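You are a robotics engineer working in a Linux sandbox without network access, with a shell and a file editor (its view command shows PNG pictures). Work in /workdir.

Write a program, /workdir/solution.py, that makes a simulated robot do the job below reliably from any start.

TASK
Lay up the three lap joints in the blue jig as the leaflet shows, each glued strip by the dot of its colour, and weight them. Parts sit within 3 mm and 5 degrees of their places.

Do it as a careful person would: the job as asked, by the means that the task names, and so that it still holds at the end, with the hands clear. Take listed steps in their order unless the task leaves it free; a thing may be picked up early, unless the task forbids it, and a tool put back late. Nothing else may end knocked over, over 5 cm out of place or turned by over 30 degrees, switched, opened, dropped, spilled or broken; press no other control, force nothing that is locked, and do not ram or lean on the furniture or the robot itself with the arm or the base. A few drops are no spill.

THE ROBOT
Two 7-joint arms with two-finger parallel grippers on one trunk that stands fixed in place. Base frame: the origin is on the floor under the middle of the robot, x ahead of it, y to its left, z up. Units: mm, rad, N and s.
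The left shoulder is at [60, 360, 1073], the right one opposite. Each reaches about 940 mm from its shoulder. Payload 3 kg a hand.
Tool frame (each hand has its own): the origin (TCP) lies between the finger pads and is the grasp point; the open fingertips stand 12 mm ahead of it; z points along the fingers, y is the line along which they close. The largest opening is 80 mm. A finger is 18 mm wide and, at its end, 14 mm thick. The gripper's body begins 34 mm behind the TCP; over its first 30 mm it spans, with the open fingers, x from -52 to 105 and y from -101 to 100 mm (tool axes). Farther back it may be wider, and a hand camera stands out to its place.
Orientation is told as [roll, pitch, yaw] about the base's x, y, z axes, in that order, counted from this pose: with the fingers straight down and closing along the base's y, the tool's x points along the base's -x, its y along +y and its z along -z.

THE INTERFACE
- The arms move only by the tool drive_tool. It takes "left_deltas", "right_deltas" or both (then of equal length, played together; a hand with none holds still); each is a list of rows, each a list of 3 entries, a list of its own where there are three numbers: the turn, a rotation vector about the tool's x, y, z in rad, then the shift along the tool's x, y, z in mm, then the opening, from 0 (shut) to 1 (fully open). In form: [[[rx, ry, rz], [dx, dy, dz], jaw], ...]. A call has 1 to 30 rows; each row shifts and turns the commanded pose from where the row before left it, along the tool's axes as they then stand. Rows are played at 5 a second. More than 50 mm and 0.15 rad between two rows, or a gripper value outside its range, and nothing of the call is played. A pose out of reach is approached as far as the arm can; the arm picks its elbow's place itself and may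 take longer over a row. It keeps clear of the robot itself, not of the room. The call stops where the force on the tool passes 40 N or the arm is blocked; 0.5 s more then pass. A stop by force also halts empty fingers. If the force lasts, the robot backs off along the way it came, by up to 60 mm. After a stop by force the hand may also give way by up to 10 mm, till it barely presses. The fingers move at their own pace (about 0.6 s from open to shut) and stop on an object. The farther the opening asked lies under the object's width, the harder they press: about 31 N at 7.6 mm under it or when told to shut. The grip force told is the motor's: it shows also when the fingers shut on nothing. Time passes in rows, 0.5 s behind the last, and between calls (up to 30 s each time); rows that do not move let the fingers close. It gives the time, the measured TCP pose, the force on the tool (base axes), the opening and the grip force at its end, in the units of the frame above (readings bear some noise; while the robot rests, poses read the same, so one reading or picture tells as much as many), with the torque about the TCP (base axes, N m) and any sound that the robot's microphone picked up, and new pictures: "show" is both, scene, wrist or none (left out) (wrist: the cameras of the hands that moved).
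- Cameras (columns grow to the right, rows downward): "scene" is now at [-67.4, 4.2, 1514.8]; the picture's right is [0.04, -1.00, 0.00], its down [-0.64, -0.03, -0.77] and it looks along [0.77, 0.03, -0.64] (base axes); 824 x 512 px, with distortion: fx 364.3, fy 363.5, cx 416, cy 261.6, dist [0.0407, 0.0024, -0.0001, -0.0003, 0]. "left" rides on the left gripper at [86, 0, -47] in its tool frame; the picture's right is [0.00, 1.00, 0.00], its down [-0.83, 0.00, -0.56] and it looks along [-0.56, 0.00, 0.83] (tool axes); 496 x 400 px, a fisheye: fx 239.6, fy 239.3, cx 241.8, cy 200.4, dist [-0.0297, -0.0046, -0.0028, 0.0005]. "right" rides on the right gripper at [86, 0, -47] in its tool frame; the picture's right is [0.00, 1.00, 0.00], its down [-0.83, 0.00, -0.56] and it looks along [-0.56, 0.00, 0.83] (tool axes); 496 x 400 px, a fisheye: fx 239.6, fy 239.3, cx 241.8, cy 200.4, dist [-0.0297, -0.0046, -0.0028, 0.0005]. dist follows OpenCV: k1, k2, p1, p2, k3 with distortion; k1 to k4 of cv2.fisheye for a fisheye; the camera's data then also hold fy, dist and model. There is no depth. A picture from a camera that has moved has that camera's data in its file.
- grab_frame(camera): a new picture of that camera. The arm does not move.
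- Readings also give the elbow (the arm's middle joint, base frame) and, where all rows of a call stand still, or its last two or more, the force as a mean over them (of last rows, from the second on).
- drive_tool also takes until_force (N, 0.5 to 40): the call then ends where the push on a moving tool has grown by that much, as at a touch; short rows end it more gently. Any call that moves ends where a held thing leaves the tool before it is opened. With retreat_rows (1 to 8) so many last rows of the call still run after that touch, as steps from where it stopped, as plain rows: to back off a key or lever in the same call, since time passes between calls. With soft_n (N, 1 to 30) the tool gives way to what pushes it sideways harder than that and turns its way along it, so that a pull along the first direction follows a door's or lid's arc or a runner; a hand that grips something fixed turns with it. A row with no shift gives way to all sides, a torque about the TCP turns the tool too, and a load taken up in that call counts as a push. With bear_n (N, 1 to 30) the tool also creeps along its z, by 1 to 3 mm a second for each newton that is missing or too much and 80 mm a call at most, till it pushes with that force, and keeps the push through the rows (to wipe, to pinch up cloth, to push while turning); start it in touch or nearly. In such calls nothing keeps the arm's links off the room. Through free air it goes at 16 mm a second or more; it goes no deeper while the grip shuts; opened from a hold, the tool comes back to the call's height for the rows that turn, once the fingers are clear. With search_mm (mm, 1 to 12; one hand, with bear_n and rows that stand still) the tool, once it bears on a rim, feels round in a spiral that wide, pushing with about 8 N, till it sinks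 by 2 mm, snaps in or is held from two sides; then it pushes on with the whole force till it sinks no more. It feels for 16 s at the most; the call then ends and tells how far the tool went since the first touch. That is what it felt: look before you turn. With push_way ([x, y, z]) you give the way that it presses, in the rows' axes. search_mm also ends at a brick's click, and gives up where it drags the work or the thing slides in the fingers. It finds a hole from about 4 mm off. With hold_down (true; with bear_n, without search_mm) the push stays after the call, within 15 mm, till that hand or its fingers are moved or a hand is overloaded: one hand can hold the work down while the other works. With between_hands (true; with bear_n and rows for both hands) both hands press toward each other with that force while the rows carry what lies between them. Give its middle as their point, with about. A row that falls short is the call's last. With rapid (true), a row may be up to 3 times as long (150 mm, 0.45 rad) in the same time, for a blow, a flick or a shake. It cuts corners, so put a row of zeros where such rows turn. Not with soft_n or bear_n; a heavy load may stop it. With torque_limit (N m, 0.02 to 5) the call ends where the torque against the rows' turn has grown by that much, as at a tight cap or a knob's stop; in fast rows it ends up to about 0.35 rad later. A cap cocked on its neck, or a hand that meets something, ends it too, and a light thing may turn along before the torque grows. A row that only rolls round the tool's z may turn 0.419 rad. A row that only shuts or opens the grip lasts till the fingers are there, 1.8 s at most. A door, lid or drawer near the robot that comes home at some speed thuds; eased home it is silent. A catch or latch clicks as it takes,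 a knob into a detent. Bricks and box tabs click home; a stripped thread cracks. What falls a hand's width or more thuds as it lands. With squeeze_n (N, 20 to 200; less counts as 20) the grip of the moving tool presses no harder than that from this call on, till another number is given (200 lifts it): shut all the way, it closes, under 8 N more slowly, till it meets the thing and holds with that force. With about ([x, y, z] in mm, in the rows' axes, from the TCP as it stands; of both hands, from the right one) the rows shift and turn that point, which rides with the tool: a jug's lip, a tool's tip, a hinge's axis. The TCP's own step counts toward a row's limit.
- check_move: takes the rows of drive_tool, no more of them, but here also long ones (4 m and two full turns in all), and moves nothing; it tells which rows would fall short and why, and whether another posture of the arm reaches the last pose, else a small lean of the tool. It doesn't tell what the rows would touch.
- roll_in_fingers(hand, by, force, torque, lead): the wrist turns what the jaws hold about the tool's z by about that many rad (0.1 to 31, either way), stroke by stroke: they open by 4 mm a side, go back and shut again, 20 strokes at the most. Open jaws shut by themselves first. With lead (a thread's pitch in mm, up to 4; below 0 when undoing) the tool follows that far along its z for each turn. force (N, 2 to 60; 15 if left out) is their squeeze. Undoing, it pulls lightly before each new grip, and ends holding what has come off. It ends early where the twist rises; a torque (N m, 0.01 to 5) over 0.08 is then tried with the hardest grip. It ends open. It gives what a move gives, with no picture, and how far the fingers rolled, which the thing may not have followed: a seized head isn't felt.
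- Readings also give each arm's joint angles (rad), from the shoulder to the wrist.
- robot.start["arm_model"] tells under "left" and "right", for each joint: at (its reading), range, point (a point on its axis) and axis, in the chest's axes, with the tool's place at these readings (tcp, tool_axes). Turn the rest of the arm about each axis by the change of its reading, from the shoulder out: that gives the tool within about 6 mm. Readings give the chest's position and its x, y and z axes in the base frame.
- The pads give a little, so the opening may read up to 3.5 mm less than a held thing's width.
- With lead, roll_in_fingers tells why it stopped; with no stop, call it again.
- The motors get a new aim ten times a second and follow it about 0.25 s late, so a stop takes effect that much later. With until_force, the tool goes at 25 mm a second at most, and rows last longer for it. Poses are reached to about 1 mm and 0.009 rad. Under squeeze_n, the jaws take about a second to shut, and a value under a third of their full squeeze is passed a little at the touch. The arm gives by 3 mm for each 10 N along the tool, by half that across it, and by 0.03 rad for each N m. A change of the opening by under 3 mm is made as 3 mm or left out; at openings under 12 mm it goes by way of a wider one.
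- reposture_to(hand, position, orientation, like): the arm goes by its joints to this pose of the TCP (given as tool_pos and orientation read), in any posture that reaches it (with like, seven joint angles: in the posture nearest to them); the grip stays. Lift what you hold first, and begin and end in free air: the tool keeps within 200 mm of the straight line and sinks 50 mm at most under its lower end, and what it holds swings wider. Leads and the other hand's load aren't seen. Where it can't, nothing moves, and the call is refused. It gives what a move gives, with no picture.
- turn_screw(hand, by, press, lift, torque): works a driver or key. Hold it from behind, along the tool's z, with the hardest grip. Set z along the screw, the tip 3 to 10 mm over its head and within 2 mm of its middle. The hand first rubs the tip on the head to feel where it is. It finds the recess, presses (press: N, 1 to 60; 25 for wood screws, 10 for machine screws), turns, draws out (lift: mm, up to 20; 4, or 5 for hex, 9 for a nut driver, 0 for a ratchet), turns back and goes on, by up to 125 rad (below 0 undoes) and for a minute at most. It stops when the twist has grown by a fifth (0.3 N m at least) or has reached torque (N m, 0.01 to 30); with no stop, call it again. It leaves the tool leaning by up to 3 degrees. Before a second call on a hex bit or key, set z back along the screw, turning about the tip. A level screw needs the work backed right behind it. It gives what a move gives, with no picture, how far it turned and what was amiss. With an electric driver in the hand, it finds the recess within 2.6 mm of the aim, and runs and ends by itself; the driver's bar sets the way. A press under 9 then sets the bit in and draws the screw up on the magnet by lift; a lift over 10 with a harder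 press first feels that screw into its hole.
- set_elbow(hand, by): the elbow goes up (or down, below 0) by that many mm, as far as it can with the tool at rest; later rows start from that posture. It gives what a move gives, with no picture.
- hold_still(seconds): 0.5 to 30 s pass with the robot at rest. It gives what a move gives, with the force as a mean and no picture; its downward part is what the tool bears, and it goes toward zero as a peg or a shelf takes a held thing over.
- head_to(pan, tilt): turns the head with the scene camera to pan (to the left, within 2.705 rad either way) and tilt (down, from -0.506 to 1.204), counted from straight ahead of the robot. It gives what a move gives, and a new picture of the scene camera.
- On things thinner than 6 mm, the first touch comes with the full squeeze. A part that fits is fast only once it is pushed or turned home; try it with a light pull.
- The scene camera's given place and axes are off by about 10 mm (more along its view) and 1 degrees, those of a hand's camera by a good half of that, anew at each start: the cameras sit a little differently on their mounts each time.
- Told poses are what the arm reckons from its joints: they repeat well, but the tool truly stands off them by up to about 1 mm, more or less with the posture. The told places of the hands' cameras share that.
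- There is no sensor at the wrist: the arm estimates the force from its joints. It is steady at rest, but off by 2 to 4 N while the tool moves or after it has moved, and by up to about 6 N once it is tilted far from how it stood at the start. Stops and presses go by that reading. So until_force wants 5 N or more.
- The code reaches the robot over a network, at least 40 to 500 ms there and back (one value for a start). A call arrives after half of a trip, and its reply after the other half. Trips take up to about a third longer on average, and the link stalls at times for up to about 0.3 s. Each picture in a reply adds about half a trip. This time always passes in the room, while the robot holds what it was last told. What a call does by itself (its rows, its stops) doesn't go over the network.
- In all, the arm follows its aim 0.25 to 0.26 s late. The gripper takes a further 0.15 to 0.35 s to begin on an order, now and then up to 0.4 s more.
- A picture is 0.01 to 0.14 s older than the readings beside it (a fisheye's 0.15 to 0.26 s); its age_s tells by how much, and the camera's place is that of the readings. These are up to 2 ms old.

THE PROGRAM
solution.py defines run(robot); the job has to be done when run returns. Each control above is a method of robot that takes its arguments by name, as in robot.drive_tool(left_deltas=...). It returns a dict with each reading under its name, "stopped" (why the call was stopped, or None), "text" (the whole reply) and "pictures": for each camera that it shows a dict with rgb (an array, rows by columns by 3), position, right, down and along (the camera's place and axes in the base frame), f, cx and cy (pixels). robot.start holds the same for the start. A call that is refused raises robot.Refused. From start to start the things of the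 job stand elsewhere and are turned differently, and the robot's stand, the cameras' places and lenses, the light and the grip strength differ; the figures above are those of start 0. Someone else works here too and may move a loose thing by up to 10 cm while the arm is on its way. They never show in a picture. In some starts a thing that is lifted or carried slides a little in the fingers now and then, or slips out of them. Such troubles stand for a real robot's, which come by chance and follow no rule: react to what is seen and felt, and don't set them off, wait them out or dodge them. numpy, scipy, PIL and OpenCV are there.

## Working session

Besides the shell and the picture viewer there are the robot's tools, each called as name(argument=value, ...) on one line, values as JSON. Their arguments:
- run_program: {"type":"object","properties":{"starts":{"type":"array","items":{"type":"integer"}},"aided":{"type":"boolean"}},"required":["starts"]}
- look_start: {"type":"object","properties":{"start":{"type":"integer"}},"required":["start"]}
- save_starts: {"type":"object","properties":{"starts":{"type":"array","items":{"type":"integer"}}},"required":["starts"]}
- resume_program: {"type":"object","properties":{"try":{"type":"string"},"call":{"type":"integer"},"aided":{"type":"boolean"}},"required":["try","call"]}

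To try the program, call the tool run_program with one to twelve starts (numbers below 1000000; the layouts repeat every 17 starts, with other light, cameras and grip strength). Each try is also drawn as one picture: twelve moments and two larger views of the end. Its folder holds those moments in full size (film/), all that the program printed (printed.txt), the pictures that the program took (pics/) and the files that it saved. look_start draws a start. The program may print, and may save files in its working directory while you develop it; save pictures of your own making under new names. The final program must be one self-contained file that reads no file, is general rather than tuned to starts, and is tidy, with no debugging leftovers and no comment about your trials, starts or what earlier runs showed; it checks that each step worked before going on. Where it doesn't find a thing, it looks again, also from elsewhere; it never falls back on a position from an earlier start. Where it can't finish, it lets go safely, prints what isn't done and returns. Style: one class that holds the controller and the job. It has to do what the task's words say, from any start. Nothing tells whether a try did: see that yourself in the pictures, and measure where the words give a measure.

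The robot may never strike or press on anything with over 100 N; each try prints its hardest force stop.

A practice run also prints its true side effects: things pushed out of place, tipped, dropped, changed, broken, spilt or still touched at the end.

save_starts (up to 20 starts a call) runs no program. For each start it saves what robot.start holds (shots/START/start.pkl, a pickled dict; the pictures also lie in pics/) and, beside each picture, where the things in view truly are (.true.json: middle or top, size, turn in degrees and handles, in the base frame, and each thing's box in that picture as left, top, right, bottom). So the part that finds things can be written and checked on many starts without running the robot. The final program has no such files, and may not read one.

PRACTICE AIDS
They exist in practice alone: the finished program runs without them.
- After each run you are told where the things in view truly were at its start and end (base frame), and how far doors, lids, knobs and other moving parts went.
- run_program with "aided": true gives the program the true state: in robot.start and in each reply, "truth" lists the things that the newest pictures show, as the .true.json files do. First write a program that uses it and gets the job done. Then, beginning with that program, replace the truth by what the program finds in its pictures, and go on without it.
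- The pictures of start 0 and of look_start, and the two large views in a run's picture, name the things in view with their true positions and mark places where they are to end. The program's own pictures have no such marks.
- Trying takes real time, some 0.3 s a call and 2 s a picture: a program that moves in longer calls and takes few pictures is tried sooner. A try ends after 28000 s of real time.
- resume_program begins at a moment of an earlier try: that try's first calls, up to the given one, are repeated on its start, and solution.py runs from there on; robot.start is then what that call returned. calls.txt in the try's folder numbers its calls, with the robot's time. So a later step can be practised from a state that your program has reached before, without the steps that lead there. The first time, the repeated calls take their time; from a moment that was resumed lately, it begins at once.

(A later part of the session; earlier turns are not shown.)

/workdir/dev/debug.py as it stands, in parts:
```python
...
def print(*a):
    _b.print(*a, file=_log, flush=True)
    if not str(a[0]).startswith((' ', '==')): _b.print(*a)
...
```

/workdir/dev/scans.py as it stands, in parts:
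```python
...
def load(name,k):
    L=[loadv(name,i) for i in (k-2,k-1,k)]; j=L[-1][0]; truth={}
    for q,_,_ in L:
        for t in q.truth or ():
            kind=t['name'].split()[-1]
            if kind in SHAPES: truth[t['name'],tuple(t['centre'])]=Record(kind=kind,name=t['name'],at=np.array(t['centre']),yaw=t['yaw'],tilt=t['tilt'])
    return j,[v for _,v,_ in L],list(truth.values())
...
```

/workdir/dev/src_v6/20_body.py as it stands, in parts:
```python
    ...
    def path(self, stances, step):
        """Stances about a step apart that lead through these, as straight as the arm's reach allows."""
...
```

```bash
cd /workdir; sed -n 1010,1516p solution.py
```

```text
        """Points on the hand's surface as it opens round such a part, or shut; all but the pads keep 2 mm off."""
        openings = (2 * SHAPES[kind].b, 2 * SHAPES[kind].b + JAW_PLAY) if kind else (0, 0)
        return np.vstack([self.surface(low - 2 * (number > 1), high + 2 * (number > 1), max(4, -high[2] / 6))
                          for number, (low, high) in enumerate(self.hand_boxes(*openings))])

    @staticmethod
    def gaps(heights, points):
        """How far each point lies above a map of heights."""
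        i, j = np.clip(np.rint(points[:, :2] - MAP_CORNER).astype(int), 0, np.array(MAP_SIZE) - 1).T
        return points[:, 2] - heights[j, i]

    def clearance(self, heights, points):
        return self.gaps(heights, points).min()

    @classmethod
    def body(cls, kind):
        """Points on a part's surface, in its own frame."""
        shape = SHAPES[kind]
        if not shape.round:
            return cls.surface(np.array([-shape.a, -shape.b, -shape.height]), np.array([shape.a, shape.b, 0]), 4)
        return np.vstack([arc(0, 0, -z, shape.a if z <= HEAD_HEIGHT else STEM_RADIUS, 16)[:, :3]
                          for z in np.linspace(0, shape.height, int(shape.height / 6) + 1 + (kind == "disc"))])

    def settle(self, part):
        """Lift a part's pose out of what lies under it, as the pictures tell heights least well."""
        sunk = -self.clearance(self.ground(-2, part), apply(part.pose, self.body(part.kind)))
        if 0 < sunk < 3:
            part.pose = raised(part.pose, sunk)

    @staticmethod
    def fingertips(tool):
        return apply(tool, [(0, 20, 12), (0, -20, 12)])

    @staticmethod
    def depth(grip):
        """How far below a part's top the fingertips reach, at one or many poses of the tool in the part's frame."""
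        return 9 * np.abs(grip[..., 2, 0]) - 12 * grip[..., 2, 2] - grip[..., 2, 3]

    def pose_cost(self, hand, tool, cloud, grounds):
        """How awkward it is to work at this pose; infinite if the hand cannot."""
        spare, twist = self.reach(hand, tool)
        if abs(twist) > TWIST_RANGE - 0.02 or spare < LEAST_SPARE or tool[2, 2] > -0.25:
            return np.inf
        if self.clearance(grounds[0], apply(tool, cloud[::23])) < 0:
            return np.inf
        points = apply(tool, cloud)
        spare, room = min(spare, self.reach(hand, raised(tool, 45))[0]), self.clearance(grounds[0], points)
        if spare < LEAST_SPARE or room < 0:
            return np.inf
        tips = self.fingertips(tool)
        failures = sum(max(1 - min(np.abs(tips - old).max(), np.abs(tips[::-1] - old).max()) / 40, 0)
                       for old in self.failed_grasps)
        camera_out = max(tool[0, 0], 0)
        return (0.3 * max(25 - spare, 0) + 20 * max(abs(twist) - TWIST_RANGE + 0.2, 0) + 0.3 * abs(twist)
                + 4 * camera_out + 3 * (room < 1.5) + 12 * failures
                + sum(2 * (self.clearance(wider, points) < 0) for wider in grounds[1:]))

    @staticmethod
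    def list_grips(kind):
        """Ways to hold a part, the plainest first: each a cost and the tool's pose in the part's frame."""
        shape, grips = SHAPES[kind], []
        sides = (0, np.pi) if kind == "strip" else (0,)
        offsets = {"strip": range(-46, 47, 4), "bar": (0, -25, 25, -50, 50, -70, 70, -90, 90),
                   "disc": (0,), "weight": (0, -3, 3, -5, 5, -7, 7)}[kind]
        pitches = range(-110, 111, 5) if kind == "weight" else range(-50, 51, 5)
        rolls = (0,) if kind == "weight" else {s * r for s in (1, -1) for r in (0, 3, 5, 7, 12, 18, 25, 33, 42)}
        pad = np.array(list(itertools.product(np.linspace(-9, 9, 37), [0], np.linspace(-6, 12, 37))))
        for side, offset, pitch, roll, depth in itertools.product(sides, offsets, pitches, rolls, shape.depths):
            p, r = np.radians(pitch), np.radians(roll)
            lean = pose(z=12 * np.cos(p) + 9 * abs(np.sin(p)) - shape.b * abs(np.sin(r)) - depth, pitch=p) @ DOWN
            # The hand is shifted so that the middle of what its pads cover lies at the offset.
            x, _, z = apply(lean, pad).T
            covered = (z < 0) & (z > -shape.height)
            grip = pose(offset, roll=r, yaw=side) @ pose(-x[covered].mean() if covered.any() else 0) @ lean
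            cost = (0.25 * abs(pitch) + 0.3 * max(-10 - pitch, 0) + 0.8 * max(pitch - 35, 0) + 0.4 * abs(roll)
                    + DEPTH_COSTS[shape.depths.index(depth)] + {"bar": 0.1, "weight": 2}.get(kind, 0) * abs(offset))
            if kind == "strip":
                # A strip is best held near its hole, and with the camera over that end.
                cost += 0.08 * abs(offset - 14) + 0.5 * max(abs(offset) - 30, 0) + 2.5 * (side == 0)
                cost += 12 * (offset - 9 < GLUE_X)
            if depth < shape.height + 2 < 10:
                # At the very tips, only pads that lie square get a hold.
                cost += 0.8 * (abs(pitch) + abs(roll))
            grips.append((cost, grip))
        return sorted(grips, key=lambda entry: entry[0])

    @staticmethod
    def upright(kind, grip):
        """The grip, turned with the part about its length till the fingers close level, as for setting it aside."""
        lean = np.arctan(grip[2, 1] / grip[1, 1])
        return pose(z=SHAPES[kind].b * abs(np.sin(lean)), roll=-lean) @ grip

    def best_spot(self, hand, kind, frames, grip, cloud, grounds):
        """The cheapest of these poses and of their turns under which the part looks the same: cost, pose, turn."""
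        spins = {"strip": [0], "bar": [0, np.pi]}.get(kind, np.radians(np.arange(0, 360, 6)))
        return min(((self.pose_cost(hand, frame @ pose(yaw=spin) @ grip, cloud, grounds), frame, spin)
                    for frame in frames for spin in spins), key=lambda spot: spot[0], default=(np.inf, None, 0))

    def free_stands(self, kind, without=None):
        """The poses in which such a part could be set on a stand that nothing else lies on."""
        heights, shape = self.ground(1, without), SHAPES[kind]
        top = self.surface(np.array([-shape.a, -shape.b, 0]), np.array([shape.a, shape.b, 0]), 4)
        stands = [stand.pose @ pose(yaw=turn) for stand in self.stands for turn in (0, np.pi)[:1 + (kind == "strip")]
                  if stand.kind == kind and self.clearance(heights, apply(stand.pose, top)) > 1.6]
        return stands + self.free_beds(without) * (kind == "weight")

    def free_beds(self, without):
        """The poses in which a weight could lie in the open on a board, with its top toward the nearer arm."""
        heights, body, beds = self.ground(6, without), self.body("weight"), []
        for frame, a, b in self.boards:
            for x, y, z in apply(frame, [(u * (a - 30), v * (b - 30), SHAPES["weight"].a + 0.1)
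                                         for u, v in itertools.product(np.linspace(-1, 1, 7), repeat=2)]):
                dx, dy = min((shoulder[:2] - (x, y) for shoulder in SHOULDER.values()), key=np.linalg.norm)
                beds.append(pose(x, y, z, pitch=np.pi / 2, yaw=np.arctan2(dy, dx)) @ pose(z=HEAD_HEIGHT / 2))
        return [bed for bed in beds if self.clearance(heights, apply(bed, body)) > 0]

    def plan(self, part, goal=None):
        """The best way to take a part from where it lies to the goal pose, or else to a free stand; or None."""
        kind, cloud = part.kind, self.hand_cloud(part.kind)
        self.settle(part)
        grounds = [self.ground(margin, part) for margin in MARGINS]
        goals = self.free_stands(kind, part) if goal is None else [goal]
        if kind not in self.grips:
            self.grips[kind] = self.list_grips(kind)
        best = Record(cost=np.inf)
        for (cost, grip), hand in itertools.product(self.grips[kind], SIDE):
            if cost >= best.cost:
                break
            take_cost, _, take_spin = self.best_spot(hand, kind, [part.pose], grip, cloud, grounds)
            if cost + take_cost < best.cost:
                put_grip = self.upright(kind, grip) if goal is None else grip
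                put_cost, _, put_spin = self.best_spot(hand, kind, goals, put_grip, cloud, grounds)
                cost += put_cost + take_cost + (hand != self.hand)
                if cost < best.cost:
                    best = Record(way="aside" if goal is None else "lay", cost=cost, part=part, hand=hand, grip=grip,
                                  take_spin=take_spin, put_spin=put_spin)
        return best if best.cost < np.inf else None

    def roomy_shifts(self, part):
        """The straight, free shifts after which a hand would have room to take a part from above, the best first."""
        shape, cloud, middle = SHAPES[part.kind], self.hand_cloud(part.kind), self.middle(part.kind, part.pose)
        ground, *grounds = (self.ground(margin, part) for margin in (-1, 3.5, 6, 9))
        body = apply(part.pose, self.body(part.kind))
        tips = body[:, 2].min() + (10 if part.kind == "weight" else 2)
        frame = pose(*middle[:2], tips + 12, yaw=self.heading(part))
        tools = [frame @ pose(x * shape.a, yaw=turn) @ DOWN
                 for x in ((0,) if shape.round else np.linspace(-0.5, 0.9, 8))
                 for turn in np.arange(0, 2 * np.pi, np.pi / 18 if part.kind == "disc" else np.pi)]
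        sunk, front, found = np.mean(self.gaps(ground, body) < -2), min(middle[0], self.jig[0, 3] - 100), []
        for angle in self.heading(part) + np.arange(24) * np.pi / 12:
            for far in range(6, 100, 6):
                shift = far * np.array([np.cos(angle), np.sin(angle), 0])
                if np.mean(self.gaps(ground, body + shift) < -2) > sunk + 0.01 or middle[0] + shift[0] < front:
                    break
                cost = min(self.pose_cost(hand, pose(*shift) @ tool, cloud, grounds) for hand in SIDE for tool in tools)
                propped = self.gaps(ground, body * (1, 1, 0) + shift).min() < -body[:, 2].min() - 4
                found.append((cost + 0.05 * far + 10 * propped, shift))
        return [shift for cost, shift in sorted(found, key=lambda entry: entry[0]) if cost < np.inf]

    def plan_drag(self, part):
        """A way to drag a hemmed-in part into the open, under the shut fingertips; or None."""
        shape, cloud, grounds = SHAPES[part.kind], self.hand_cloud(), [self.ground(1, part)]
        spots = apply(part.pose, [(x * shape.a, y * shape.b, 0) for y in (0, 0.45, -0.45) for x in (0, 0.4, -0.4)])
        if part.kind == "weight":
            spots = [self.middle(part.kind, part.pose) + (0, 0, shape.a)]
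        presses = []
        for (number, spot), hand, turn, pitch in itertools.product(enumerate(spots), SIDE, range(12), (0, -0.3, 0.3)):
            corner = pose(9 * np.sign(pitch), 0, 12)
            tool = pose(*spot, pitch=pitch, yaw=self.heading(part) + turn * np.pi / 6) @ DOWN @ inverse(corner)
            presses.append((self.pose_cost(hand, tool, cloud, grounds) + 2 * number + 30 * abs(pitch), hand, tool))
        presses = sorted((press for press in presses if press[0] < np.inf), key=lambda press: press[0])
        for shift, (cost, hand, tool) in itertools.product(self.roomy_shifts(part), presses):
            if all(self.pose_cost(hand, pose(*shift * share) @ tool, cloud, grounds) < np.inf
                   for share in (1, 0.5, 0.25, 0.75)):
                return Record(way="drag", cost=cost + DRAG_COST, part=part, hand=hand, press=tool, shift=shift)
        return None
    # ------------------------------------------------------------------ taking a part

    def refind(self, part, views):
        """Correct a loose part's pose from closer pictures. Tells whether it may still be where it was."""
        looks, lean = self.looks(part.kind, part.pose), 0.004 if part.level else 0.04
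        screens = self.clutter([other for other in self.laid() + self.loose if other is not part])
        if self.samples(views[-1], looks, part.pose, screens)[-1].mean() < 0.35:
            return True
        start = self.best_of(looks, self.around(part.pose, x=(3, 1), y=(3, 1)), views[-1:], screens)
        fit = self.fit(looks, start, views, (3, 3, 0.8, lean, lean, 0.05), screens)
        if fit.support < 0.62 or gap(fit.pose, part.pose) > 6:
            self.missed.append(part.pose)
            return False
        part.pose = levelled(fit.pose) if part.level else fit.pose
        self.settle(part)
        return True

    def holding(self):
        """Whether the fingers are shut on something as wide as the load."""
        return -5 < self.reply[self.hand + "_width"] - 2 * SHAPES[self.load.kind].b < 2.5

    def take(self, plan):
        """Pick a part up as planned. Tells whether the fingers have closed on it."""
        part = plan.part
        self.use(plan.hand)

        def grasp():
            return part.pose @ pose(yaw=plan.take_spin) @ plan.grip

        if not self.travel(raised(grasp(), 45), 2 * SHAPES[part.kind].b + JAW_PLAY):
            return False
        views = [self.look()]
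        if not (self.refind(part, views) and self.nudge(raised(grasp(), 22), step=10, until_force=10)
                and self.refind(part, views + [self.look()])):
            return False
        self.nudge(raised(grasp(), 11), step=6, until_force=8)
        # For a shallow grip, the fingertips feel for what the part lies on.
        shallow = self.depth(plan.grip) < 4.5
        free = self.nudge(raised(grasp(), -4 * shallow), step=2, until_force=7)
        if not free and self.tool[2, 3] - grasp()[2, 3] > 2.5:
            return False
        self.set_opening(0.0)
        # The fingers centre the part between them and square it, but do not move it along their pads.
        held = inverse(plan.grip)
        held[[0, 2], 3] = apply(inverse(self.tool), part.pose[:3, 3])[[0, 2]]
        self.load = Record(kind=part.kind, gripped=held, held=held, source=self.tool @ held,
                           depth=self.depth(inverse(held)))
        if not self.holding():
            self.let_go()
            return False
        self.loose = [other for other in self.loose if other is not part]
        return True

    def drag(self, plan):
        """Press the shut fingertips on a part and draw it along. Gives the place where it should then lie."""
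        self.use(plan.hand)
        if self.travel(raised(plan.press, 40), 0.0) and self.nudge(raised(plan.press, 14), step=8, until_force=8):
            self.lower(22, step=2, force=6)
            self.drive([self.aim[self.hand] + [*plan.shift, 0, 0, 0]], 4, bear_n=5, until_force=15)
        self.rise(30, step=8)
        self.failed_grasps.append(self.fingertips(plan.press))
        self.loose = [other for other in self.loose if other is not plan.part]
        return plan.part.pose[:2, 3] + plan.shift[:2]

    def let_go(self):
        """Open the fingers just enough, and draw them up."""
        self.set_opening(2 * SHAPES[self.load.kind].b + JAW_PLAY)
        self.load = None
        self.rise(40, step=8)

    def see_load(self, view):
        """Measure how the part lies in the fingers, where it may have slid. Tells whether it is still there."""
        if not self.holding():
            return False
        looks = "bare weight" if self.load.kind == "weight" else self.load.kind
        expected = view.tool @ self.load.gripped
        spread = (0.3, 0.4, 0.4, 0.006, 0.008, 0.001) if looks == "disc" else (1, 0.6, 0.6, 0.015, 0.025, 0.015)
        fit = max((self.fit(looks, view.tool @ start, [view], spread) for start in (self.load.gripped, self.load.held)),
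                  key=lambda fit: fit.support - 0.02 * np.linalg.norm(fit.pose[:3, 3] - expected[:3, 3]))
        if fit.support < 0.85:
            pivot = pose(z=np.clip(self.load.gripped[2, 3], 0, 12))
            along = 4 if SHAPES[self.load.kind].round else 16
            slides = np.array(self.around(pivot, x=(along, 1), z=(20, 1), pitch=(0.48, 0.04)))
            slides = slides @ inverse(pivot) @ self.load.gripped
            # It is still between the fingertips, and cannot have slid much toward the palm.
            depths = self.depth(inverse(slides))
            slides = view.tool @ slides[(depths > -1) & (depths < self.load.depth + 7)]
            slid = self.fit(looks, self.best_of(looks, slides, [view]), [view], (2, 0.6, 2, 0.06, 0.06, 0.015))
            if slid.support > max(fit.support + 0.12, 0.6):
                fit, self.load.gripped = slid, inverse(view.tool) @ slid.pose
        if fit.support > 0.4:
            self.load.held = inverse(view.tool) @ fit.pose
        return True

    def set_aside(self):
        """Set the part in the hand down on a free stand, where it comes to lie level. Gives the place."""
        kind = self.load.kind
        self.carry(self.tool)
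        self.see_load(self.look())
        grip = self.upright(kind, inverse(self.load.held))
        cost, stand, spin = self.best_spot(self.hand, kind, self.free_stands(kind), grip, self.hand_cloud(kind),
                                           [self.ground(margin) for margin in MARGINS])
        tool = stand @ pose(yaw=spin) @ grip if cost < np.inf else self.load.source @ inverse(self.load.held)
        above = 40 if kind == "weight" else 12
        if self.carry(raised(tool, above + 5)):
            self.nudge(raised(tool, above), step=10, until_force=8)
        if self.holding():
            self.lower(self.tool[2, 3] - tool[2, 3] + 20, step=2)
        self.let_go()
        return tool[:2, 3]

    # ------------------------------------------------------------------ placing a part

    def screens(self, view, but=None):
        """What may hide the jig in a picture: the posts, the parts that are laid and the one in the hand."""
        post = np.array([-5.0, -5.0, -PLATE_DROP]), np.array([5.0, 5.0, POST_SHOULDER - 1])
        screens = [(self.jig @ pose(0, y), *post) for y in (POST_Y, -POST_Y)]
        screens += [self.screen(part.kind, part.pose) for part in self.laid() if part.kind != but]
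        if self.load:
            screens.append(self.screen(self.load.kind, view.tool @ self.load.held))
        return screens

    def see_jig(self, view):
        """Correct the jig's pose from a close picture. Tells whether it was seen."""
        fit = self.fit("close jig", self.jig, [view], (1.5, 1.5, 0.7, 0.004, 0.004, 0.008), self.screens(view))
        if fit.support > 0.62:
            self.jig = levelled(fit.pose)
        return fit.support > 0.62

    def seek_jig(self):
        """Look for the jig from higher up, as it is not where it was."""
        known = self.jig
        for yaw, back in ((0, 40), (0.6, 0), (-0.6, 80)):
            view = self.look_at(known[:3, 3], yaw, 0, back, 190)
            spotted = self.spot_jig(view, known[:2, 3], 640)
            self.jig = known if spotted is None else spotted @ pose(yaw=np.pi * (spotted[:3, 0] @ known[:3, 0] < 0))
            near = self.around(self.jig, x=(15, 1.5), y=(15, 1.5), yaw=(0.08, 0.02))
            self.jig = self.best_of("jig", near, [view], self.screens(view))
            if self.see_jig(view):
                return
        raise RuntimeError("the jig was not found again")

    def seat_pose(self, seat, view):
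        """Where the part belongs: by the jig, but for a weight by its hole in the bar."""
        goal = self.jig @ seat.place
        if seat.kind == "weight":
            bar = next(part.pose for part in self.laid() if part.kind == "bar")
            fit = self.fit("bar", bar, [view], (0.6, 0.6, 0.4, 0.004, 0.004, 0.006), self.screens(view, but="bar"))
            if fit.support > 0.6:
                holes = apply(fit.pose, [(x, 0, 0) for x, _ in SHAPES["bar"].holes])
                goal[:2, 3] = min(holes[:, :2], key=lambda hole: np.linalg.norm(hole - goal[:2, 3]))
        return goal

    @staticmethod
    def offsets(kind, frame, goal):
        """How far a part's underside lies from where it would at the goal: at its middle, or near both ends."""
        shape = SHAPES[kind]
        points = [(x, 0, -shape.height) for x in ((0,) if shape.round else (12 - shape.a, shape.a - 12))]
        return apply(frame, points) - apply(goal, points)

    def heights(self, goal):
        return self.offsets(self.load.kind, self.tool @ self.load.held, goal)[:, 2]

    def misfit(self, kind, frame, goal):
        return np.linalg.norm(self.offsets(kind, frame, goal)[:, :2], axis=1).max()

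    def workable(self, goal):
        """Whether the hand can bring the part to the goal, as it holds it now."""
        tool = goal @ inverse(self.load.held)
        spare, twist = self.reach(self.hand, tool)
        return (spare > LEAST_SPARE - 5 and abs(twist) < TWIST_RANGE + 0.02
                and self.clearance(self.ground(0.3), apply(tool, self.hand_cloud(self.load.kind))) > -3)

    def approach(self, seat, spin):
        return self.carry(raised(self.jig @ seat.place @ pose(yaw=spin), seat.entry + 12) @ inverse(self.load.held))

    def align(self, seat, spin, shift):
        """Bring the part just above its pins, by what the hand's camera shows. Gives its goal pose, or None."""
        for turn in range(8):
            view, before = self.look(), self.load.held
            if not self.see_load(view):
                return None
            if turn > 2 and np.abs(self.offsets(seat.kind, self.load.held, before)).max() < 3:
                # Edges behind the part can make its readings waver, so small changes are averaged by now.
                self.load.held = before @ pose(*numbers(inverse(before) @ self.load.held) / (turn - 1))
            if not self.see_jig(view):
                self.seek_jig()
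                self.approach(seat, spin)
                continue
            goal, now = self.seat_pose(seat, view) @ pose(yaw=spin), view.tool @ self.load.held
            if not self.workable(goal):
                return None
            goal[:2, 3] += shift * unit(view.tool[:2, 0])
            above = self.heights(goal) - seat.entry
            if above.max() < 6 and self.misfit(seat.kind, now, goal) < 0.7 + 0.1 * turn:
                return goal
            height = seat.entry + (7 if above.max() > 15 else 3)
            self.nudge(raised(goal, height) @ inverse(self.load.held), step=8, until_force=10)
        return None

    def sink(self, seat, goal):
        """Lower the part for as long as it slides down its pins. Tells whether it got home."""
        heights = self.heights(goal)
        while True:
            self.lower(heights.min() + 2.5, step=1.5, force=9 if seat.kind in ("bar", "weight") else 7)
            if not self.see_load(self.look()):
                return False
            before, heights = heights, self.heights(goal)
            if heights.min() < 2 and heights.max() < seat.entry - 3:
                return True
            if heights.max() > min(seat.entry, before.max()) - 1:
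                return False

    def put(self, seat, spin):
        """Carry the part to its seat and lower it home. Tells whether it was let go there."""
        if not (self.holding() and self.approach(seat, spin)):
            return False
        # The camera judges least well along its view, so a part that meets a pin is tried nearer and farther.
        for shift in (0, 1.5, -1.5, 3, -3, 0):
            goal = self.align(seat, spin, shift)
            if goal is None:
                return False
            if self.sink(seat, goal):
                self.let_go()
                return True
            self.rise(max(seat.entry + 4 - self.heights(goal).min(), 3), step=4)
        return False

    def inspect(self, seat, spin):
        """Look whether the part that was let go lies in its seat, if need be from other sides too."""
        for yaw in (None, 0.0, 0.9, -0.9):
            view = self.look() if yaw is None else self.look_at((self.jig @ seat.place)[:3, 3], yaw, 0, 10, 130)
            if not self.see_jig(view):
                self.seek_jig()
                continue
            goal = self.jig @ seat.place @ pose(yaw=spin)
            lean = 0.005 if seat.kind == "weight" else 0.02
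            fit = self.fit(seat.kind, goal, [view], (2, 2, 1.5, lean, lean, 0.03))
            if fit.support > 0.6 and np.linalg.norm(self.offsets(seat.kind, fit.pose, goal), axis=1).max() < 3:
                seat.filled = True
                break
        return seat.filled

    # ------------------------------------------------------------------ the job

    def prepare(self):
        """Clear the view, measure the jig with both hands' cameras, read its dots and find the parts."""
        for self.hand in SIDE:
            self.park()
        self.jig = self.glimpse_jig()
        views = {}
        for hand in ("right", "left"):
            self.use(hand)
            views[hand] = self.measure_jig(self.jig)
            self.scan(self.jig[:2, 3] + (0, 290 * SIDE[hand]))
        self.leaflet = self.find_leaflet(views["right"] + views["left"])
        self.seats = self.list_seats(views["left"])
        if not self.seats:
            raise RuntimeError("the colours of the jig's dots could not be read")
        self.keep(self.loose)
        for spot, turn in self.rounds():
            if any(self.lacking(seat) for seat in self.seats):
                self.scan(spot, turn)
        self.note_fixtures()

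    def choose(self, seat):
        """What to do next for a seat. Stray parts come first; they may need a better grip or more room."""
        goal, parts = self.jig @ seat.place, self.parts_for(seat)
        for part in parts:
            if not self.at_home(part):
                plans = filter(None, (self.plan(part, goal), self.plan(part)))
                plan = min(plans, key=lambda plan: plan.cost + ASIDE_COST * (plan.way == "aside"), default=None)
                if not plan or (plan.cost > DRAG_COST and not part.level and part.kind != "weight"):
                    # A part that leans is better dragged flat than gripped awkwardly.
                    plan = min(filter(None, (plan, self.plan_drag(part))), key=lambda plan: plan.cost, default=None)
                if plan:
                    return plan
        plans = [self.plan(part, goal) for part in parts if self.at_home(part)]
        if not any(plans):
            raise RuntimeError(f"no part for the {seat.name} is in sight and in reach")
        return min(filter(None, plans), key=lambda plan: plan.cost - 20 * plan.part.support)

    def attempt(self, seat, plan):
        """Carry out a plan. Unless that fills the seat, gives the places where its part is likely to be."""
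        start = plan.part.pose[:2, 3]
        if plan.way == "drag":
            return [self.drag(plan)]
        if not self.take(plan):
            self.failed_grasps.append(self.fingertips(plan.part.pose @ pose(yaw=plan.take_spin) @ plan.grip))
            self.loose = [other for other in self.loose if other is not plan.part]
            return [start]
        if plan.way == "lay" and self.put(seat, plan.put_spin):
            return [] if self.inspect(seat, plan.put_spin) else [self.jig[:2, 3]]
        if self.holding():
            return [self.set_aside(), start]
        # The loss is felt some way after it happened.
        self.load = None
        return [0.7 * self.tool[:2, 3] + 0.3 * start, start]

    def lay(self, seat):
        """Get a part into this seat, looking again and starting over where a step fails."""
        rounds, self.failed_grasps, self.missed = self.rounds(), [], []
        for _ in range(14):
            while rounds and self.lacking(seat):
                self.scan(*rounds.pop(0), seat)
            seated = any(self.apart(seat.kind, part.pose, self.jig @ seat.place) < 3 for part in self.parts_for(seat))
            if not (seated and self.inspect(seat, 0)):
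                spots = self.attempt(seat, self.choose(seat))
                rounds[:0] = [(spot, turn) for turn in (0.0, -0.7) for spot in spots]
            if seat.filled:
                self.loose = self.distinct(self.loose)
                return
        raise RuntimeError(f"the {seat.name} could not be laid")

    def run(self):
        """Do the whole job, or as much of it as can be done, and end with the hands empty and clear."""
        try:
            self.prepare()
            for seat in self.seats:
                self.lay(seat)
            print("The three lap joints are laid up and weighted.")
        except (RuntimeError, np.linalg.LinAlgError, self.robot.Refused) as trouble:
            print(f"Stopped: {trouble}.")
            print("Not done:", ", ".join(seat.name for seat in self.seats if not seat.filled) or "everything")
        if self.load and self.holding():
            self.set_aside()
        self.park()


def run(robot):
    LapJointJob(robot).run()
```

```bash
cd /workdir; ls runs | grep 032; R=runs/032_start172; ls $R; cat $R/printed.txt; sed -n 128,175p $R/calls.txt | cut -c1-260
```

```text
032_start159
032_start160
032_start161
032_start162
032_start163
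032_start164
032_start165
032_start166
032_start167
032_start168
032_start172
032_start174
calls.txt
film
film.png
pics
printed.txt
solution.py
Stopped: no part for the disc of the silver joint is in sight and in reach.
Not done: disc of the silver joint, plain green strip, plain orange strip, plain silver strip, guide bar, weight on the green joint, weight on the orange joint, weight on the silver joint
128 272.3 s drive_tool
129 275.6 s drive_tool
130 276.4 s drive_tool
131 277.8 s drive_tool
132 279.7 s drive_tool
133 280.5 s drive_tool
134 283.8 s drive_tool
135 284.6 s drive_tool
136 287.6 s drive_tool
137 288.4 s drive_tool
138 289.6 s drive_tool
139 291.5 s drive_tool
140 292.8 s drive_tool
141 294.0 s drive_tool
142 298.9 s drive_tool
143 299.8 s drive_tool
144 300.9 s drive_tool
145 303.4 s drive_tool
146 304.2 s drive_tool
147 306.4 s drive_tool
148 307.2 s drive_tool
149 309.8 s drive_tool
150 310.6 s drive_tool
151 334.9 s drive_tool
```

```bash
cd /workdir; cat dev/rescans.py; cat dev/pm.py; cat dev/ed.py; cat dev/build.sh; cat dev/debug.py; cat dev/drop.py | head -80
```

```text
import sys,json,glob,os
for run in sorted(glob.glob('/workdir/runs/029_*')+glob.glob('/workdir/runs/030_*')):
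    L=[]
    for f in sorted(glob.glob(f'{run}/pics/*_[lr]*.json')):
        k=int(os.path.basename(f).split('_')[0]); L.append((k,json.load(open(f))['position']))
    first=next(i for i,(k,p) in enumerate(L) if p[2]<935)
    high=[(L[i-1][0],L[i][0],L[i+2][0] if i+2<len(L) else None) for i in range(first,len(L)) if L[i][1][2]>1049]
    print(os.path.basename(run),'pics',len(L),'before first grip',first,'rescans',high)
import sys,glob,cv2,numpy as np
run,out=sys.argv[1],sys.argv[2]; ims=[]
for k in sys.argv[3:]:
    f=[x for x in glob.glob(f'/workdir/runs/{run}/pics/{int(k):03d}_*.png')][0]
    im=cv2.resize(cv2.imread(f),(372,300),interpolation=cv2.INTER_AREA); cv2.putText(im,k,(6,22),0,.7,(0,255,255),2); ims.append(im)
while len(ims)%4: ims.append(np.zeros_like(ims[0]))
cv2.imwrite(out,np.vstack([np.hstack(ims[i:i+4]) for i in range(0,len(ims),4)]))
def sub(path, old, new, count=1):
    s=open(path).read(); assert old in s, (path, old[:60]); open(path,'w').write(s.replace(old,new,count))
def between(path, a, b, new):
    s=open(path).read(); i=s.index(a); j=s.index(b,i) if b else len(s); open(path,'w').write(s[:i]+new+s[j:])
H,I,B,V,J,F,P,O=['/workdir/src/'+n+'.py' for n in ('00_head','10_init','20_body','30_vision','35_jig','40_find','50_plan','60_job')]
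D='/workdir/dev/debug.py'
#!/bin/bash
cd /workdir
if [ "$1" = final ]; then cat src/*.py > solution.py; else cat src/[0-8]*.py dev/debug.py $2 > solution.py; fi
python -m pyflakes solution.py 2>/dev/null; python -c "import ast;ast.parse(open('solution.py').read())"; wc -l solution.py


# ---- practice-only logging
import time as _time, pickle as _pickle, traceback as _tb
np.set_printoptions(precision=2, suppress=True, linewidth=200)
import builtins as _b
_log = open('log.txt', 'w')
def print(*a):
    _b.print(*a, file=_log, flush=True)
    if not str(a[0]).startswith((' ', '==')): _b.print(*a)
def _n(f):
    v = numbers(f); return '[%.2f %.2f %.2f | %.1f %.1f %.1f]' % (*v[:3], *np.degrees(v[3:]))
class Debug(LapJointJob):
    count = 0; calls = 0; quiet = False; last_view = None; marks = []
    def drive(self, stances, step=38.0, **o):
        ok = super().drive(stances, step, **o)
        h = self.hand; r = self.reply; m = numbers(self.tool @ DOWN) - self.aim[h]; m[3:] = wrap(m[3:]) * 1000
        if not o.get('show'):
            print(f"   t{r['time_s']:.1f} {h[0]} {_n(self.tool @ DOWN)} miss {m.round(1)} F {r[h + '_ft_force']} w {r[h + '_width']} sp {self.reach(h, self.tool)[0]:.0f} q {np.array(r[h + '_joint angles'])}",
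                  '' if ok else 'NOT THERE ' + str(r['stopped'])[:110] + (' REACH' if 'out of reach' in r['text'] else ''),
                  ' '.join(l for l in r['text'].split('\n') if 'sound' in l.lower() or 'heard' in l.lower()))
        return ok
    def flush(self):
        v = self.last_view
        if v is None: return
        im = cv2.resize(np.clip(v.image, 0, 255).astype(np.uint8), None, fx=2, fy=2, interpolation=cv2.INTER_CUBIC)
        for kind, fr, scr in self.marks:
            f = self.edges(v, kind, fr, 2, scr); at = self.project(v, apply(fr, f.own))
            for p, g in zip(at, f.good & (np.abs(f.offset) < 1.3)):
                cv2.circle(im, (int((p[0] + .5) * 2), int((p[1] + .5) * 2)), 1, (0, 255, 0) if g else (255, 0, 255), -1)
        cv2.putText(im, str(self.count), (8, 30), 0, 1, (255, 255, 0), 2)
        cv2.imwrite(f'v{self.count:03d}.jpg', im[..., ::-1])
        d = dict(vars(v)); d['image'] = None; d['slopes'] = {}
        _pickle.dump(dict(view=d, gain=self.gain, marks=self.marks, state=self.state, truth=self.truth), open(f'v{self.count:03d}.pkl', 'wb'))
        self.last_view = None
    def look(self):
        self.flush(); v = super().look(); self.count += 1; self.last_view = v; self.marks = []
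        self.state = _pickle.dumps({k: x for k, x in vars(self).items() if k in ('aim', 'opening', 'hand', 'gain', 'mount', 'bench', 'jig', 'seats', 'loose', 'load', 'stands', 'fixtures', 'leaflet', 'failed_grasps', 'missed', 'boards', 'racks')}); self.truth = self.reply.get('truth')
        if self.reply.get('truth') and self.load:
            T = [t for t in self.reply['truth'] if self.load.kind in t['name'].split()[-1]]
            if T:
                t = min(T, key=lambda t: np.linalg.norm(np.array(t['centre']) - v.tool[:3, 3])); print('      truth', t['name'], t['centre'], t['yaw'], t['tilt'], t['foot_top_z'])
        return v
    def fit(self, kind, frame, views, spread, screens=(), reaches=(4, 2.5, 2)):
        f = super().fit(kind, frame, views, spread, screens, reaches)
        if not self.quiet:
            self.marks.append((kind, f.pose, screens))
            print(f"    v{self.count} fit {kind} {_n(f.pose)} d {_n(inverse(frame) @ f.pose)} sup {f.support:.2f}", np.array(list(f.shares.values())).round(1) if 'jig' not in kind else len(f.shares))
        return f
    def scan(self, spot, turn=0.0, seat=None):
        self.quiet = True; t = _time.process_time(); super().scan(spot, turn, seat); self.quiet = False
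        print('  detect', spot, 'v%d' % self.count, '%.1fs' % (_time.process_time() - t), 'lacking', [s.name for s in self.seats if self.lacking(s)])
        for p in self.loose:
            if not self.at_home(p): print('     ', p.kind, p.colour, p.glued, _n(p.pose), 'sup %.2f' % p.support, p.level)
            self.marks.append((self.looks(p.kind, p.pose), p.pose, ()))
    def find_leaflet(self, views):
        r = super().find_leaflet(views); print('  leaflet', _n(r[0][0] @ pose(-50)) if r else None); return r
    def plan(self, part, goal=None):
        t = _time.process_time(); r = super().plan(part, goal); t = _time.process_time() - t
        if t > 3 or not r: print('   %splan' % ('' if r else '!!no '), 'aside' if goal is None else 'direct', '%.1fs' % t)
        return r
    def drag(self, plan):
        print('  DRAG', plan.shift.round(), plan.hand, _n(plan.press @ DOWN), 'part', _n(plan.part.pose)); return super().drag(plan)
    def sink(self, seat, goal):
        r = super().sink(seat, goal); print(f'      sunk {r} {self.heights(goal).min():.1f} {self.heights(goal).max():.1f}'); return r
    def workable(self, goal):
        r = super().workable(goal)
        if not r: print('   !!unworkable')
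        return r
    def see_load(self, view):
        g = self.load.gripped; r = super().see_load(view)
        if g is not self.load.gripped: print(f'   !!slid v{self.count}', _n(inverse(g) @ self.load.gripped))
        if not r: print(f'   !!load not seen v{self.count} holding', self.holding())
        return r
    def unwind(self):
        r = super().unwind()
        if r: print('   !!unwound', self.reply[self.hand + '_joint angles'])
        return r
    def set_aside(self):
        print('   !!set aside'); return super().set_aside()
    def seek_jig(self):
        print('   !!seek jig'); return super().seek_jig()
    def inspect(self, seat, spin):
        r = super().inspect(seat, spin); k, f, _ = self.marks[-1]
        if k == seat.kind: print('      lies', np.linalg.norm(self.offsets(k, f, self.jig @ seat.place @ pose(yaw=spin)), axis=1).max().round(1))
        if not r: print('   !!inspect failed')
        return r
    def match_jig(self, view, guess):
        self.quiet = True; f = super().match_jig(view, guess); self.quiet = False
        self.marks.append(('jig', f.pose, ())); print(f'    v{self.count} match', _n(f.pose), '%.2f' % f.support); return f
    def calibrate(self, *a):
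        r = super().calibrate(*a); print('  calibrated', _n(r[0]), 'res %.2f' % r[2], _n(r[1])); return r
    def lay(self, seat):
        print('== LAY', seat.name); return super().lay(seat)
    def take(self, plan):
        print('  TAKE', plan.hand if plan.way == 'lay' else plan.hand + 'aside', 'cost %.1f' % plan.cost, 'grip', _n(plan.grip @ DOWN), 'spins', round(np.degrees(plan.take_spin)), round(np.degrees(plan.put_spin)), 'part', _n(plan.part.pose))
        r = super().take(plan); print('  taken' if r else '  TAKE FAILED'); return r
    def misfit(self, kind, frame, goal):
        m = super().misfit(kind, frame, goal); print('      misfit %.2f' % m, _n(inverse(goal) @ frame)); return m


def run(robot):
    job = Debug(robot)
    try:
        job.run()
    except Exception:
        print(_tb.format_exc())
    job.flush()


# ---- practice-only: let parts go on the way, to try the recovery
class DropRobot:
    def __init__(self, robot): self._r = robot; self.armed = None
    def __getattr__(self, n): return getattr(self._r, n)
    def drive_tool(self, **kw):
        job = self.job; key = job.hand + '_deltas'; rows = kw[key]
        if job.stage: job.stage += 1
        if self.armed and job.load and job.stage == self.armed[0]:
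            k = int(self.armed[1] * len(rows)); self.armed = None
            wide = (2 * SHAPES[job.load.kind].b + 4) / 80; still = [[0, 0, 0], [0, 0, 0], 0]
            rows = [list(r) for r in rows] + [list(still) for _ in range(6)]
            rows = rows[:min(k + 6, 30)]
            for r in rows[max(k - 1, 0):k + 3]: r[2] = wide
            self._r.drive_tool(**{key: rows})
            r = dict(self._r.drive_tool(**{key: [still]})); r['stopped'] = 'DROPPED (practice)'
            return r
        return self._r.drive_tool(**kw)
class Dropper(Debug):
    stage = None
    def lay(self, seat):
        name = seat.name.split()[0]
        self.robot.armed = (self.rng.choice([2, 3], p=[0, 1]), FAR * self.rng.random()) if self.rng.random() < CHANCE[name] else None
        self.seat = seat; self.scans = 0
        if name in SKIP: return
        if seat.kind == 'weight' and not any(p.kind == 'bar' for p in self.laid()): return
        try:
            return super().lay(seat)
        except RuntimeError as e:
            print(' GAVE UP', e); self.seats = [s for s in self.seats if s is not seat]
            if self.load and self.holding(): self.set_aside()
            self.load = None
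    def approach(self, seat, spin):
        self.stage = 1; r = super().approach(seat, spin); self.stage = None; return r
    def scan(self, spot, turn=0.0, seat=None):
        if self.stands:
            self.scans += 1
            if self.scans > SCANS: raise RuntimeError('too many scans')
        self.seen = {}; super().scan(spot, turn, seat)
        if not self.stands: return
        homes = [(s.kind, apply(s.pose, (0, 0, -SHAPES[s.kind].height / 2))) for s in self.stands + self.laid()]
        for t in self.seen.values():
            k = t['name'].split()[-1]
            if k in SHAPES and not any(k == q and np.linalg.norm(c - t['centre']) < 4 for q, c in homes):
                print('      TRUE', t['name'], t['centre'], 'yaw', t['yaw'], 'tilt', t['tilt'], t['foot_top_z'], 'in jig', apply(inverse(self.jig), t['centre']).round())
    def look(self):
        v = super().look()
        for t in self.reply.get('truth') or (): getattr(self, 'seen', {})[t['name'], tuple(t['centre'])] = t
        return v
def run(robot):
    r = DropRobot(robot); job = r.job = Dropper(r)
    job.rng = np.random.default_rng(int(np.asarray(robot.start['pictures']['scene']['rgb']).sum()) + SEED)
    try:
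        job.run()
    except Exception:
        print(_tb.format_exc())
    job.flush()
SEED = 4
SCANS = 9
FAR = 0.9
SKIP = ()
CHANCE = dict(glued=.5, disc=.5, plain=.5, guide=.6, weight=.6)
```

```bash
cd /workdir; R=runs/032_start172; ls $R/pics | grep png | tail -22; python - <<'E'
import json,glob,os
R='/workdir/runs/032_start172'
for f in sorted(glob.glob(R+'/pics/*.json'))[-14:]:
    d=json.load(open(f)); print(os.path.basename(f), d.get('position'), {k:v for k,v in d.items() if k in('time_s','age_s')})
E
python dev/pm.py 032_start172 dev/a.png 168 171 175 178 180 183 2>&1 | tail -1; sed -i "s#glob.glob('/workdir/runs/029_\*')+glob.glob('/workdir/runs/030_\*')#sum((glob.glob('/workdir/runs/'+a+'_*') for a in sys.argv[1:]),[])#" dev/rescans.py; python dev/rescans.py 032
```

```text
114_left.png
116_left.png
119_left.png
122_left.png
128_right.png
130_right.png
137_right.png
139_right.png
142_right.png
145_right.png
147_right.png
149_right.png
156_right.png
158_right.png
161_right.png
164_right.png
166_right.png
168_right.png
175_right.png
178_right.png
180_right.png
183_right.png
142_right.json [544.8, -183.9, 908.5] {'age_s': 0.23}
145_right.json [543.9, -183.6, 944.8] {'age_s': 0.242}
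147_right.json [625.4, -330.9, 975.7] {'age_s': 0.232}
149_right.json [625.5, -331.2, 921.5] {'age_s': 0.242}
156_right.json [536.0, -126.2, 932.2] {'age_s': 0.216}
158_right.json [535.9, -124.9, 923.1] {'age_s': 0.238}
161_right.json [536.3, -124.9, 908.9] {'age_s': 0.227}
164_right.json [535.5, -124.9, 949.0] {'age_s': 0.216}
166_right.json [615.4, -449.1, 962.6] {'age_s': 0.235}
168_right.json [615.9, -448.8, 908.7] {'age_s': 0.229}
175_right.json [524.0, -88.9, 920.3] {'age_s': 0.243}
178_right.json [540.4, -176.0, 1057.9] {'age_s': 0.24}
180_right.json [463.7, -231.1, 1002.3] {'age_s': 0.23}
183_right.json [590.0, -255.9, 1009.8] {'age_s': 0.218}
IndexError: list index out of range
032_start159 pics 114 before first grip 15 rescans [(270, 277, 281), (287, 294, 298)]
032_start160 pics 107 before first grip 15 rescans []
032_start161 pics 105 before first grip 19 rescans []
032_start162 pics 103 before first grip 15 rescans []
032_start163 pics 106 before first grip 15 rescans []
032_start164 pics 120 before first grip 15 rescans []
032_start165 pics 104 before first grip 15 rescans []
032_start166 pics 104 before first grip 15 rescans []
032_start167 pics 106 before first grip 15 rescans []
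032_start168 pics 103 before first grip 15 rescans []
032_start172 pics 58 before first grip 34 rescans [(175, 178, 183)]
032_start174 pics 102 before first grip 22 rescans []
```

```bash
cd /workdir; python dev/pm.py 032_start172 dev/a.png 166 168 175 178 180 183 147 149; python dev/pm.py 032_start159 dev/b.png $(ls runs/032_start159/pics | grep png | cut -c1-3 | awk '$1>=262 && $1<=306' | tr '\n' ' ')
```

```text
(no output)
```

View /workdir/dev/a.png

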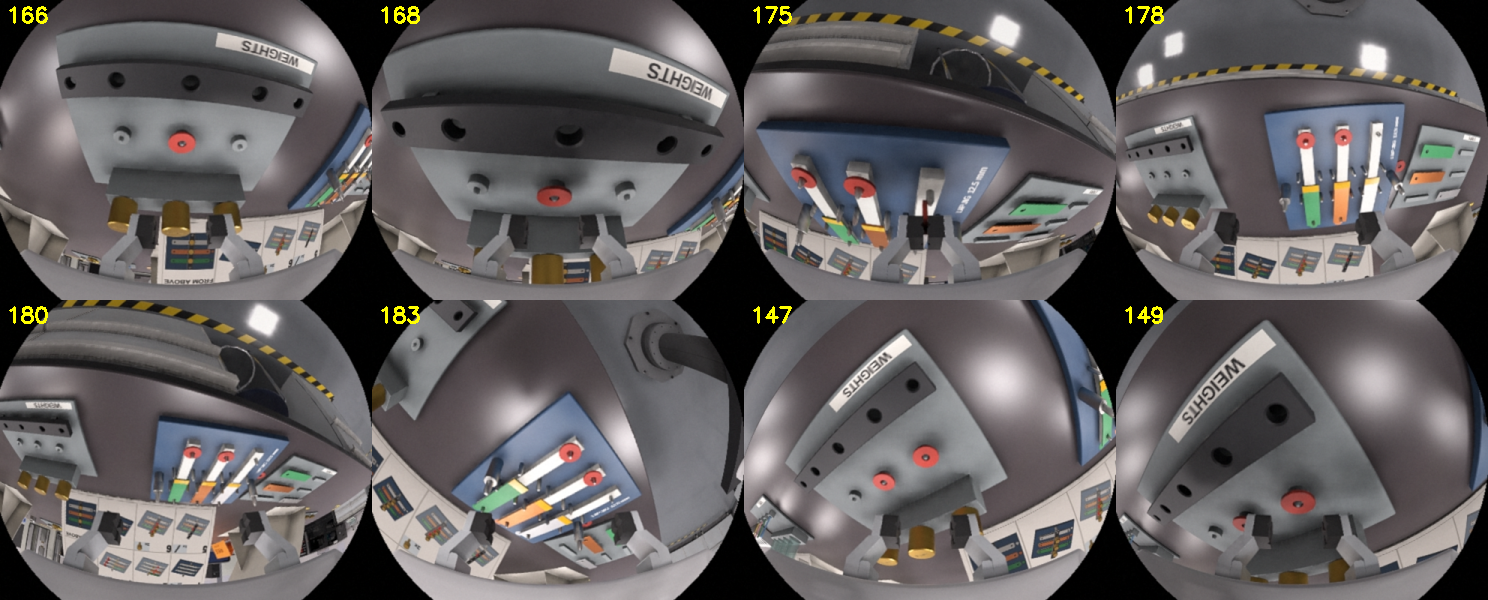

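View /workdir/dev/b.png

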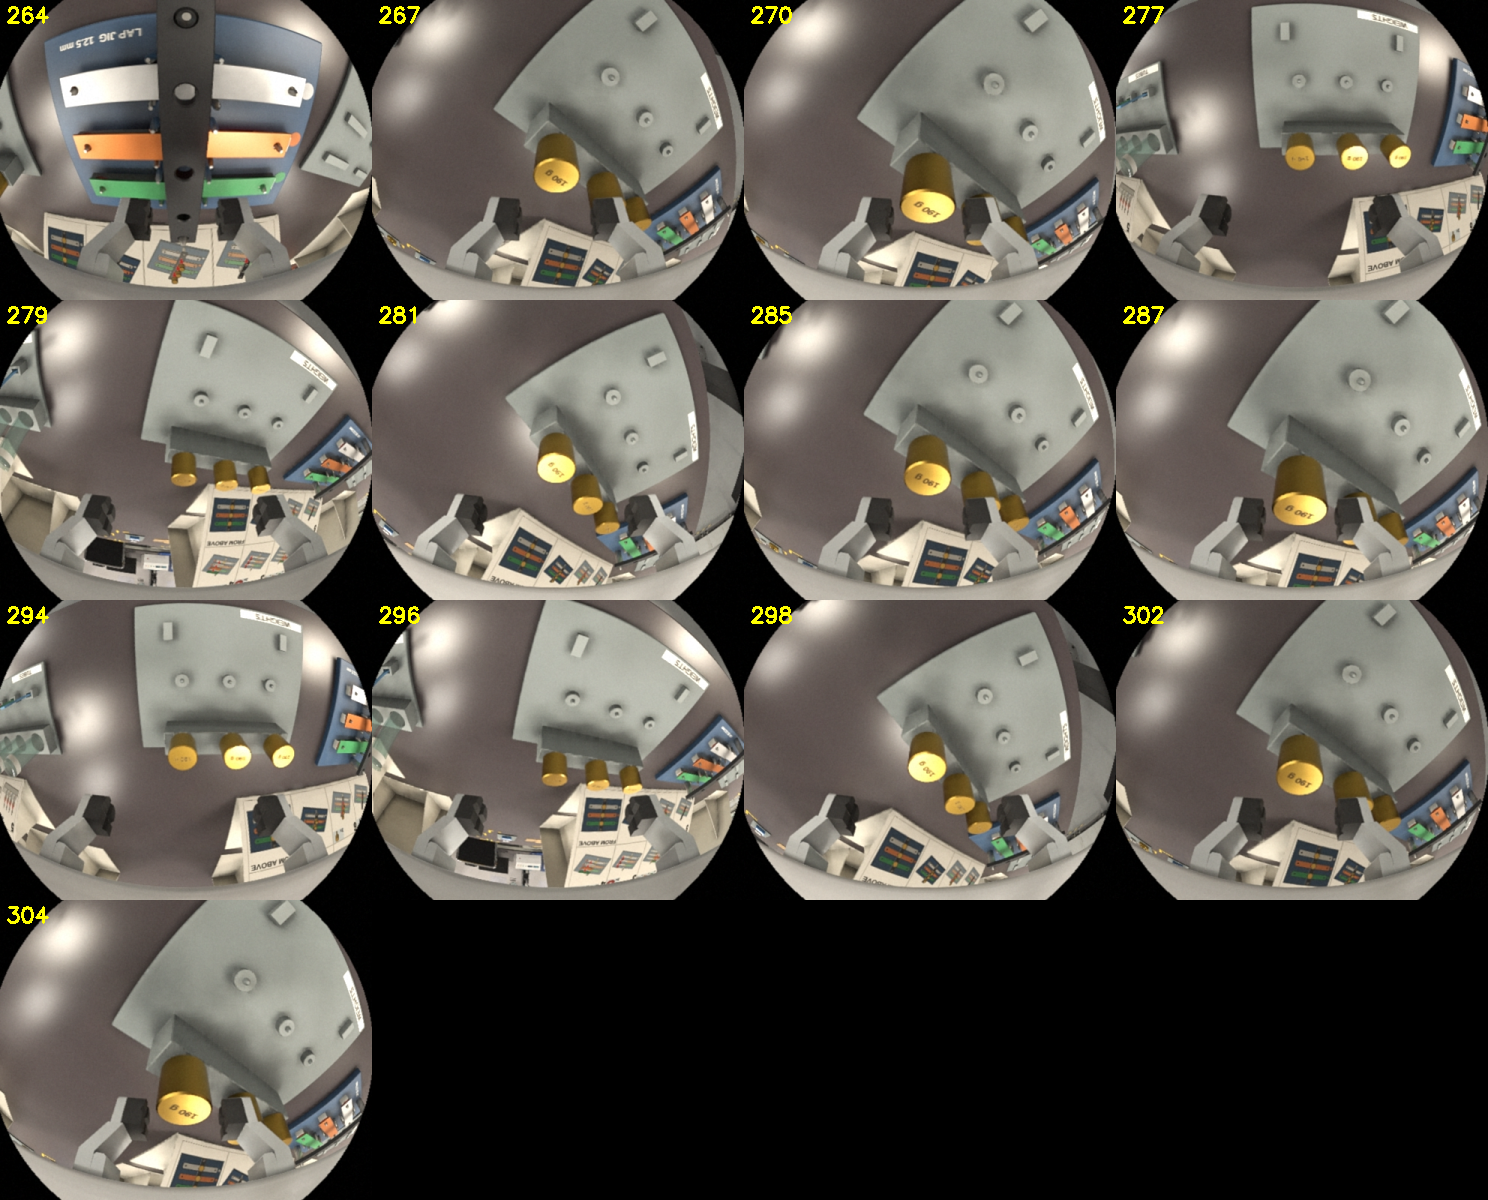

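```bash
cd /workdir; cp -r src dev/src_v7; dev/build.sh
```

```text
1620 solution.py
```

run_program(starts=[172], aided=true)

```text
start 172: the program ran to its end; ended at 566 s after 291 calls; force stops 0; side effects: none; picture: runs/033_start172/film.png
truly, at the start (base frame, mm): bonding jig middle [704.0, -164.0, 864.0], turned -172.0 degrees; glued aluminium strip middle [763.0, 86.0, 847.0], turned -92.0 degrees; spacer disc middle [699.0, -373.0, 847.0], turned -83.0 degrees; plain aluminium strip middle [766.0, 206.0, 847.0], turned -92.0 degrees; plunger weight middle [765.0, -364.0, 873.0], turned -83.0 degrees; glued copper strip middle [651.0, 209.0, 847.0], turned -92.0 degrees; spacer disc middle [706.0, -427.0, 847.0], turned -83.0 degrees; plain copper strip middle [705.0, 88.0, 847.0], turned -92.0 degrees; plunger weight middle [772.0, -419.0, 873.0], turned -83.0 degrees; glued laminate strip middle [709.0, 207.0, 847.0], turned -92.0 degrees; spacer disc middle [713.0, -482.0, 847.0], turned -83.0 degrees; plain laminate strip middle [647.0, 89.0, 847.0], turned -92.0 degrees; plunger weight middle [779.0, -474.0, 873.0], turned -83.0 degrees; guide bar middle [647.0, -435.0, 851.0], turned -83.0 degrees; parts board middle [702.0, -428.0, 853.0], turned -83.0 degrees; leaflet middle [973.0, -205.0, 963.0], turned -85.0 degrees
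truly, at the end (base frame, mm): bonding jig middle [704.0, -164.0, 864.0], turned -172.0 degrees; glued aluminium strip middle [740.0, -109.0, 855.0], turned -172.0 degrees; spacer disc middle [623.0, -174.0, 855.0], turned -45.0 degrees; plain aluminium strip middle [655.0, -120.0, 858.0], turned -172.0 degrees; plunger weight middle [711.0, -215.0, 892.0], turned -75.0 degrees; glued copper strip middle [747.0, -159.0, 855.0], turned -172.0 degrees; plain copper strip middle [660.0, -170.0, 858.0], turned -173.0 degrees; plunger weight middle [704.0, -165.0, 892.0], turned -69.0 degrees; glued laminate strip middle [754.0, -208.0, 855.0], turned -173.0 degrees; spacer disc middle [630.0, -224.0, 855.0], turned -117.0 degrees; plain laminate strip middle [667.0, -219.0, 858.0], turned -172.0 degrees; plunger weight middle [698.0, -116.0, 892.0], turned -51.0 degrees; guide bar middle [704.0, -165.0, 885.0], turned 98.0 degrees; parts board middle [702.0, -428.0, 853.0], turned -83.0 degrees; small dumbbell middle [675.0, -749.0, 875.0], turned -90.0 degrees
truly, parts that move: second island drawer slides from 0 (shut) to 360 (open) mm: 0 at the start, 0 to 0 on the way, 0 at the end
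The three lap joints are laid up and weighted.
```

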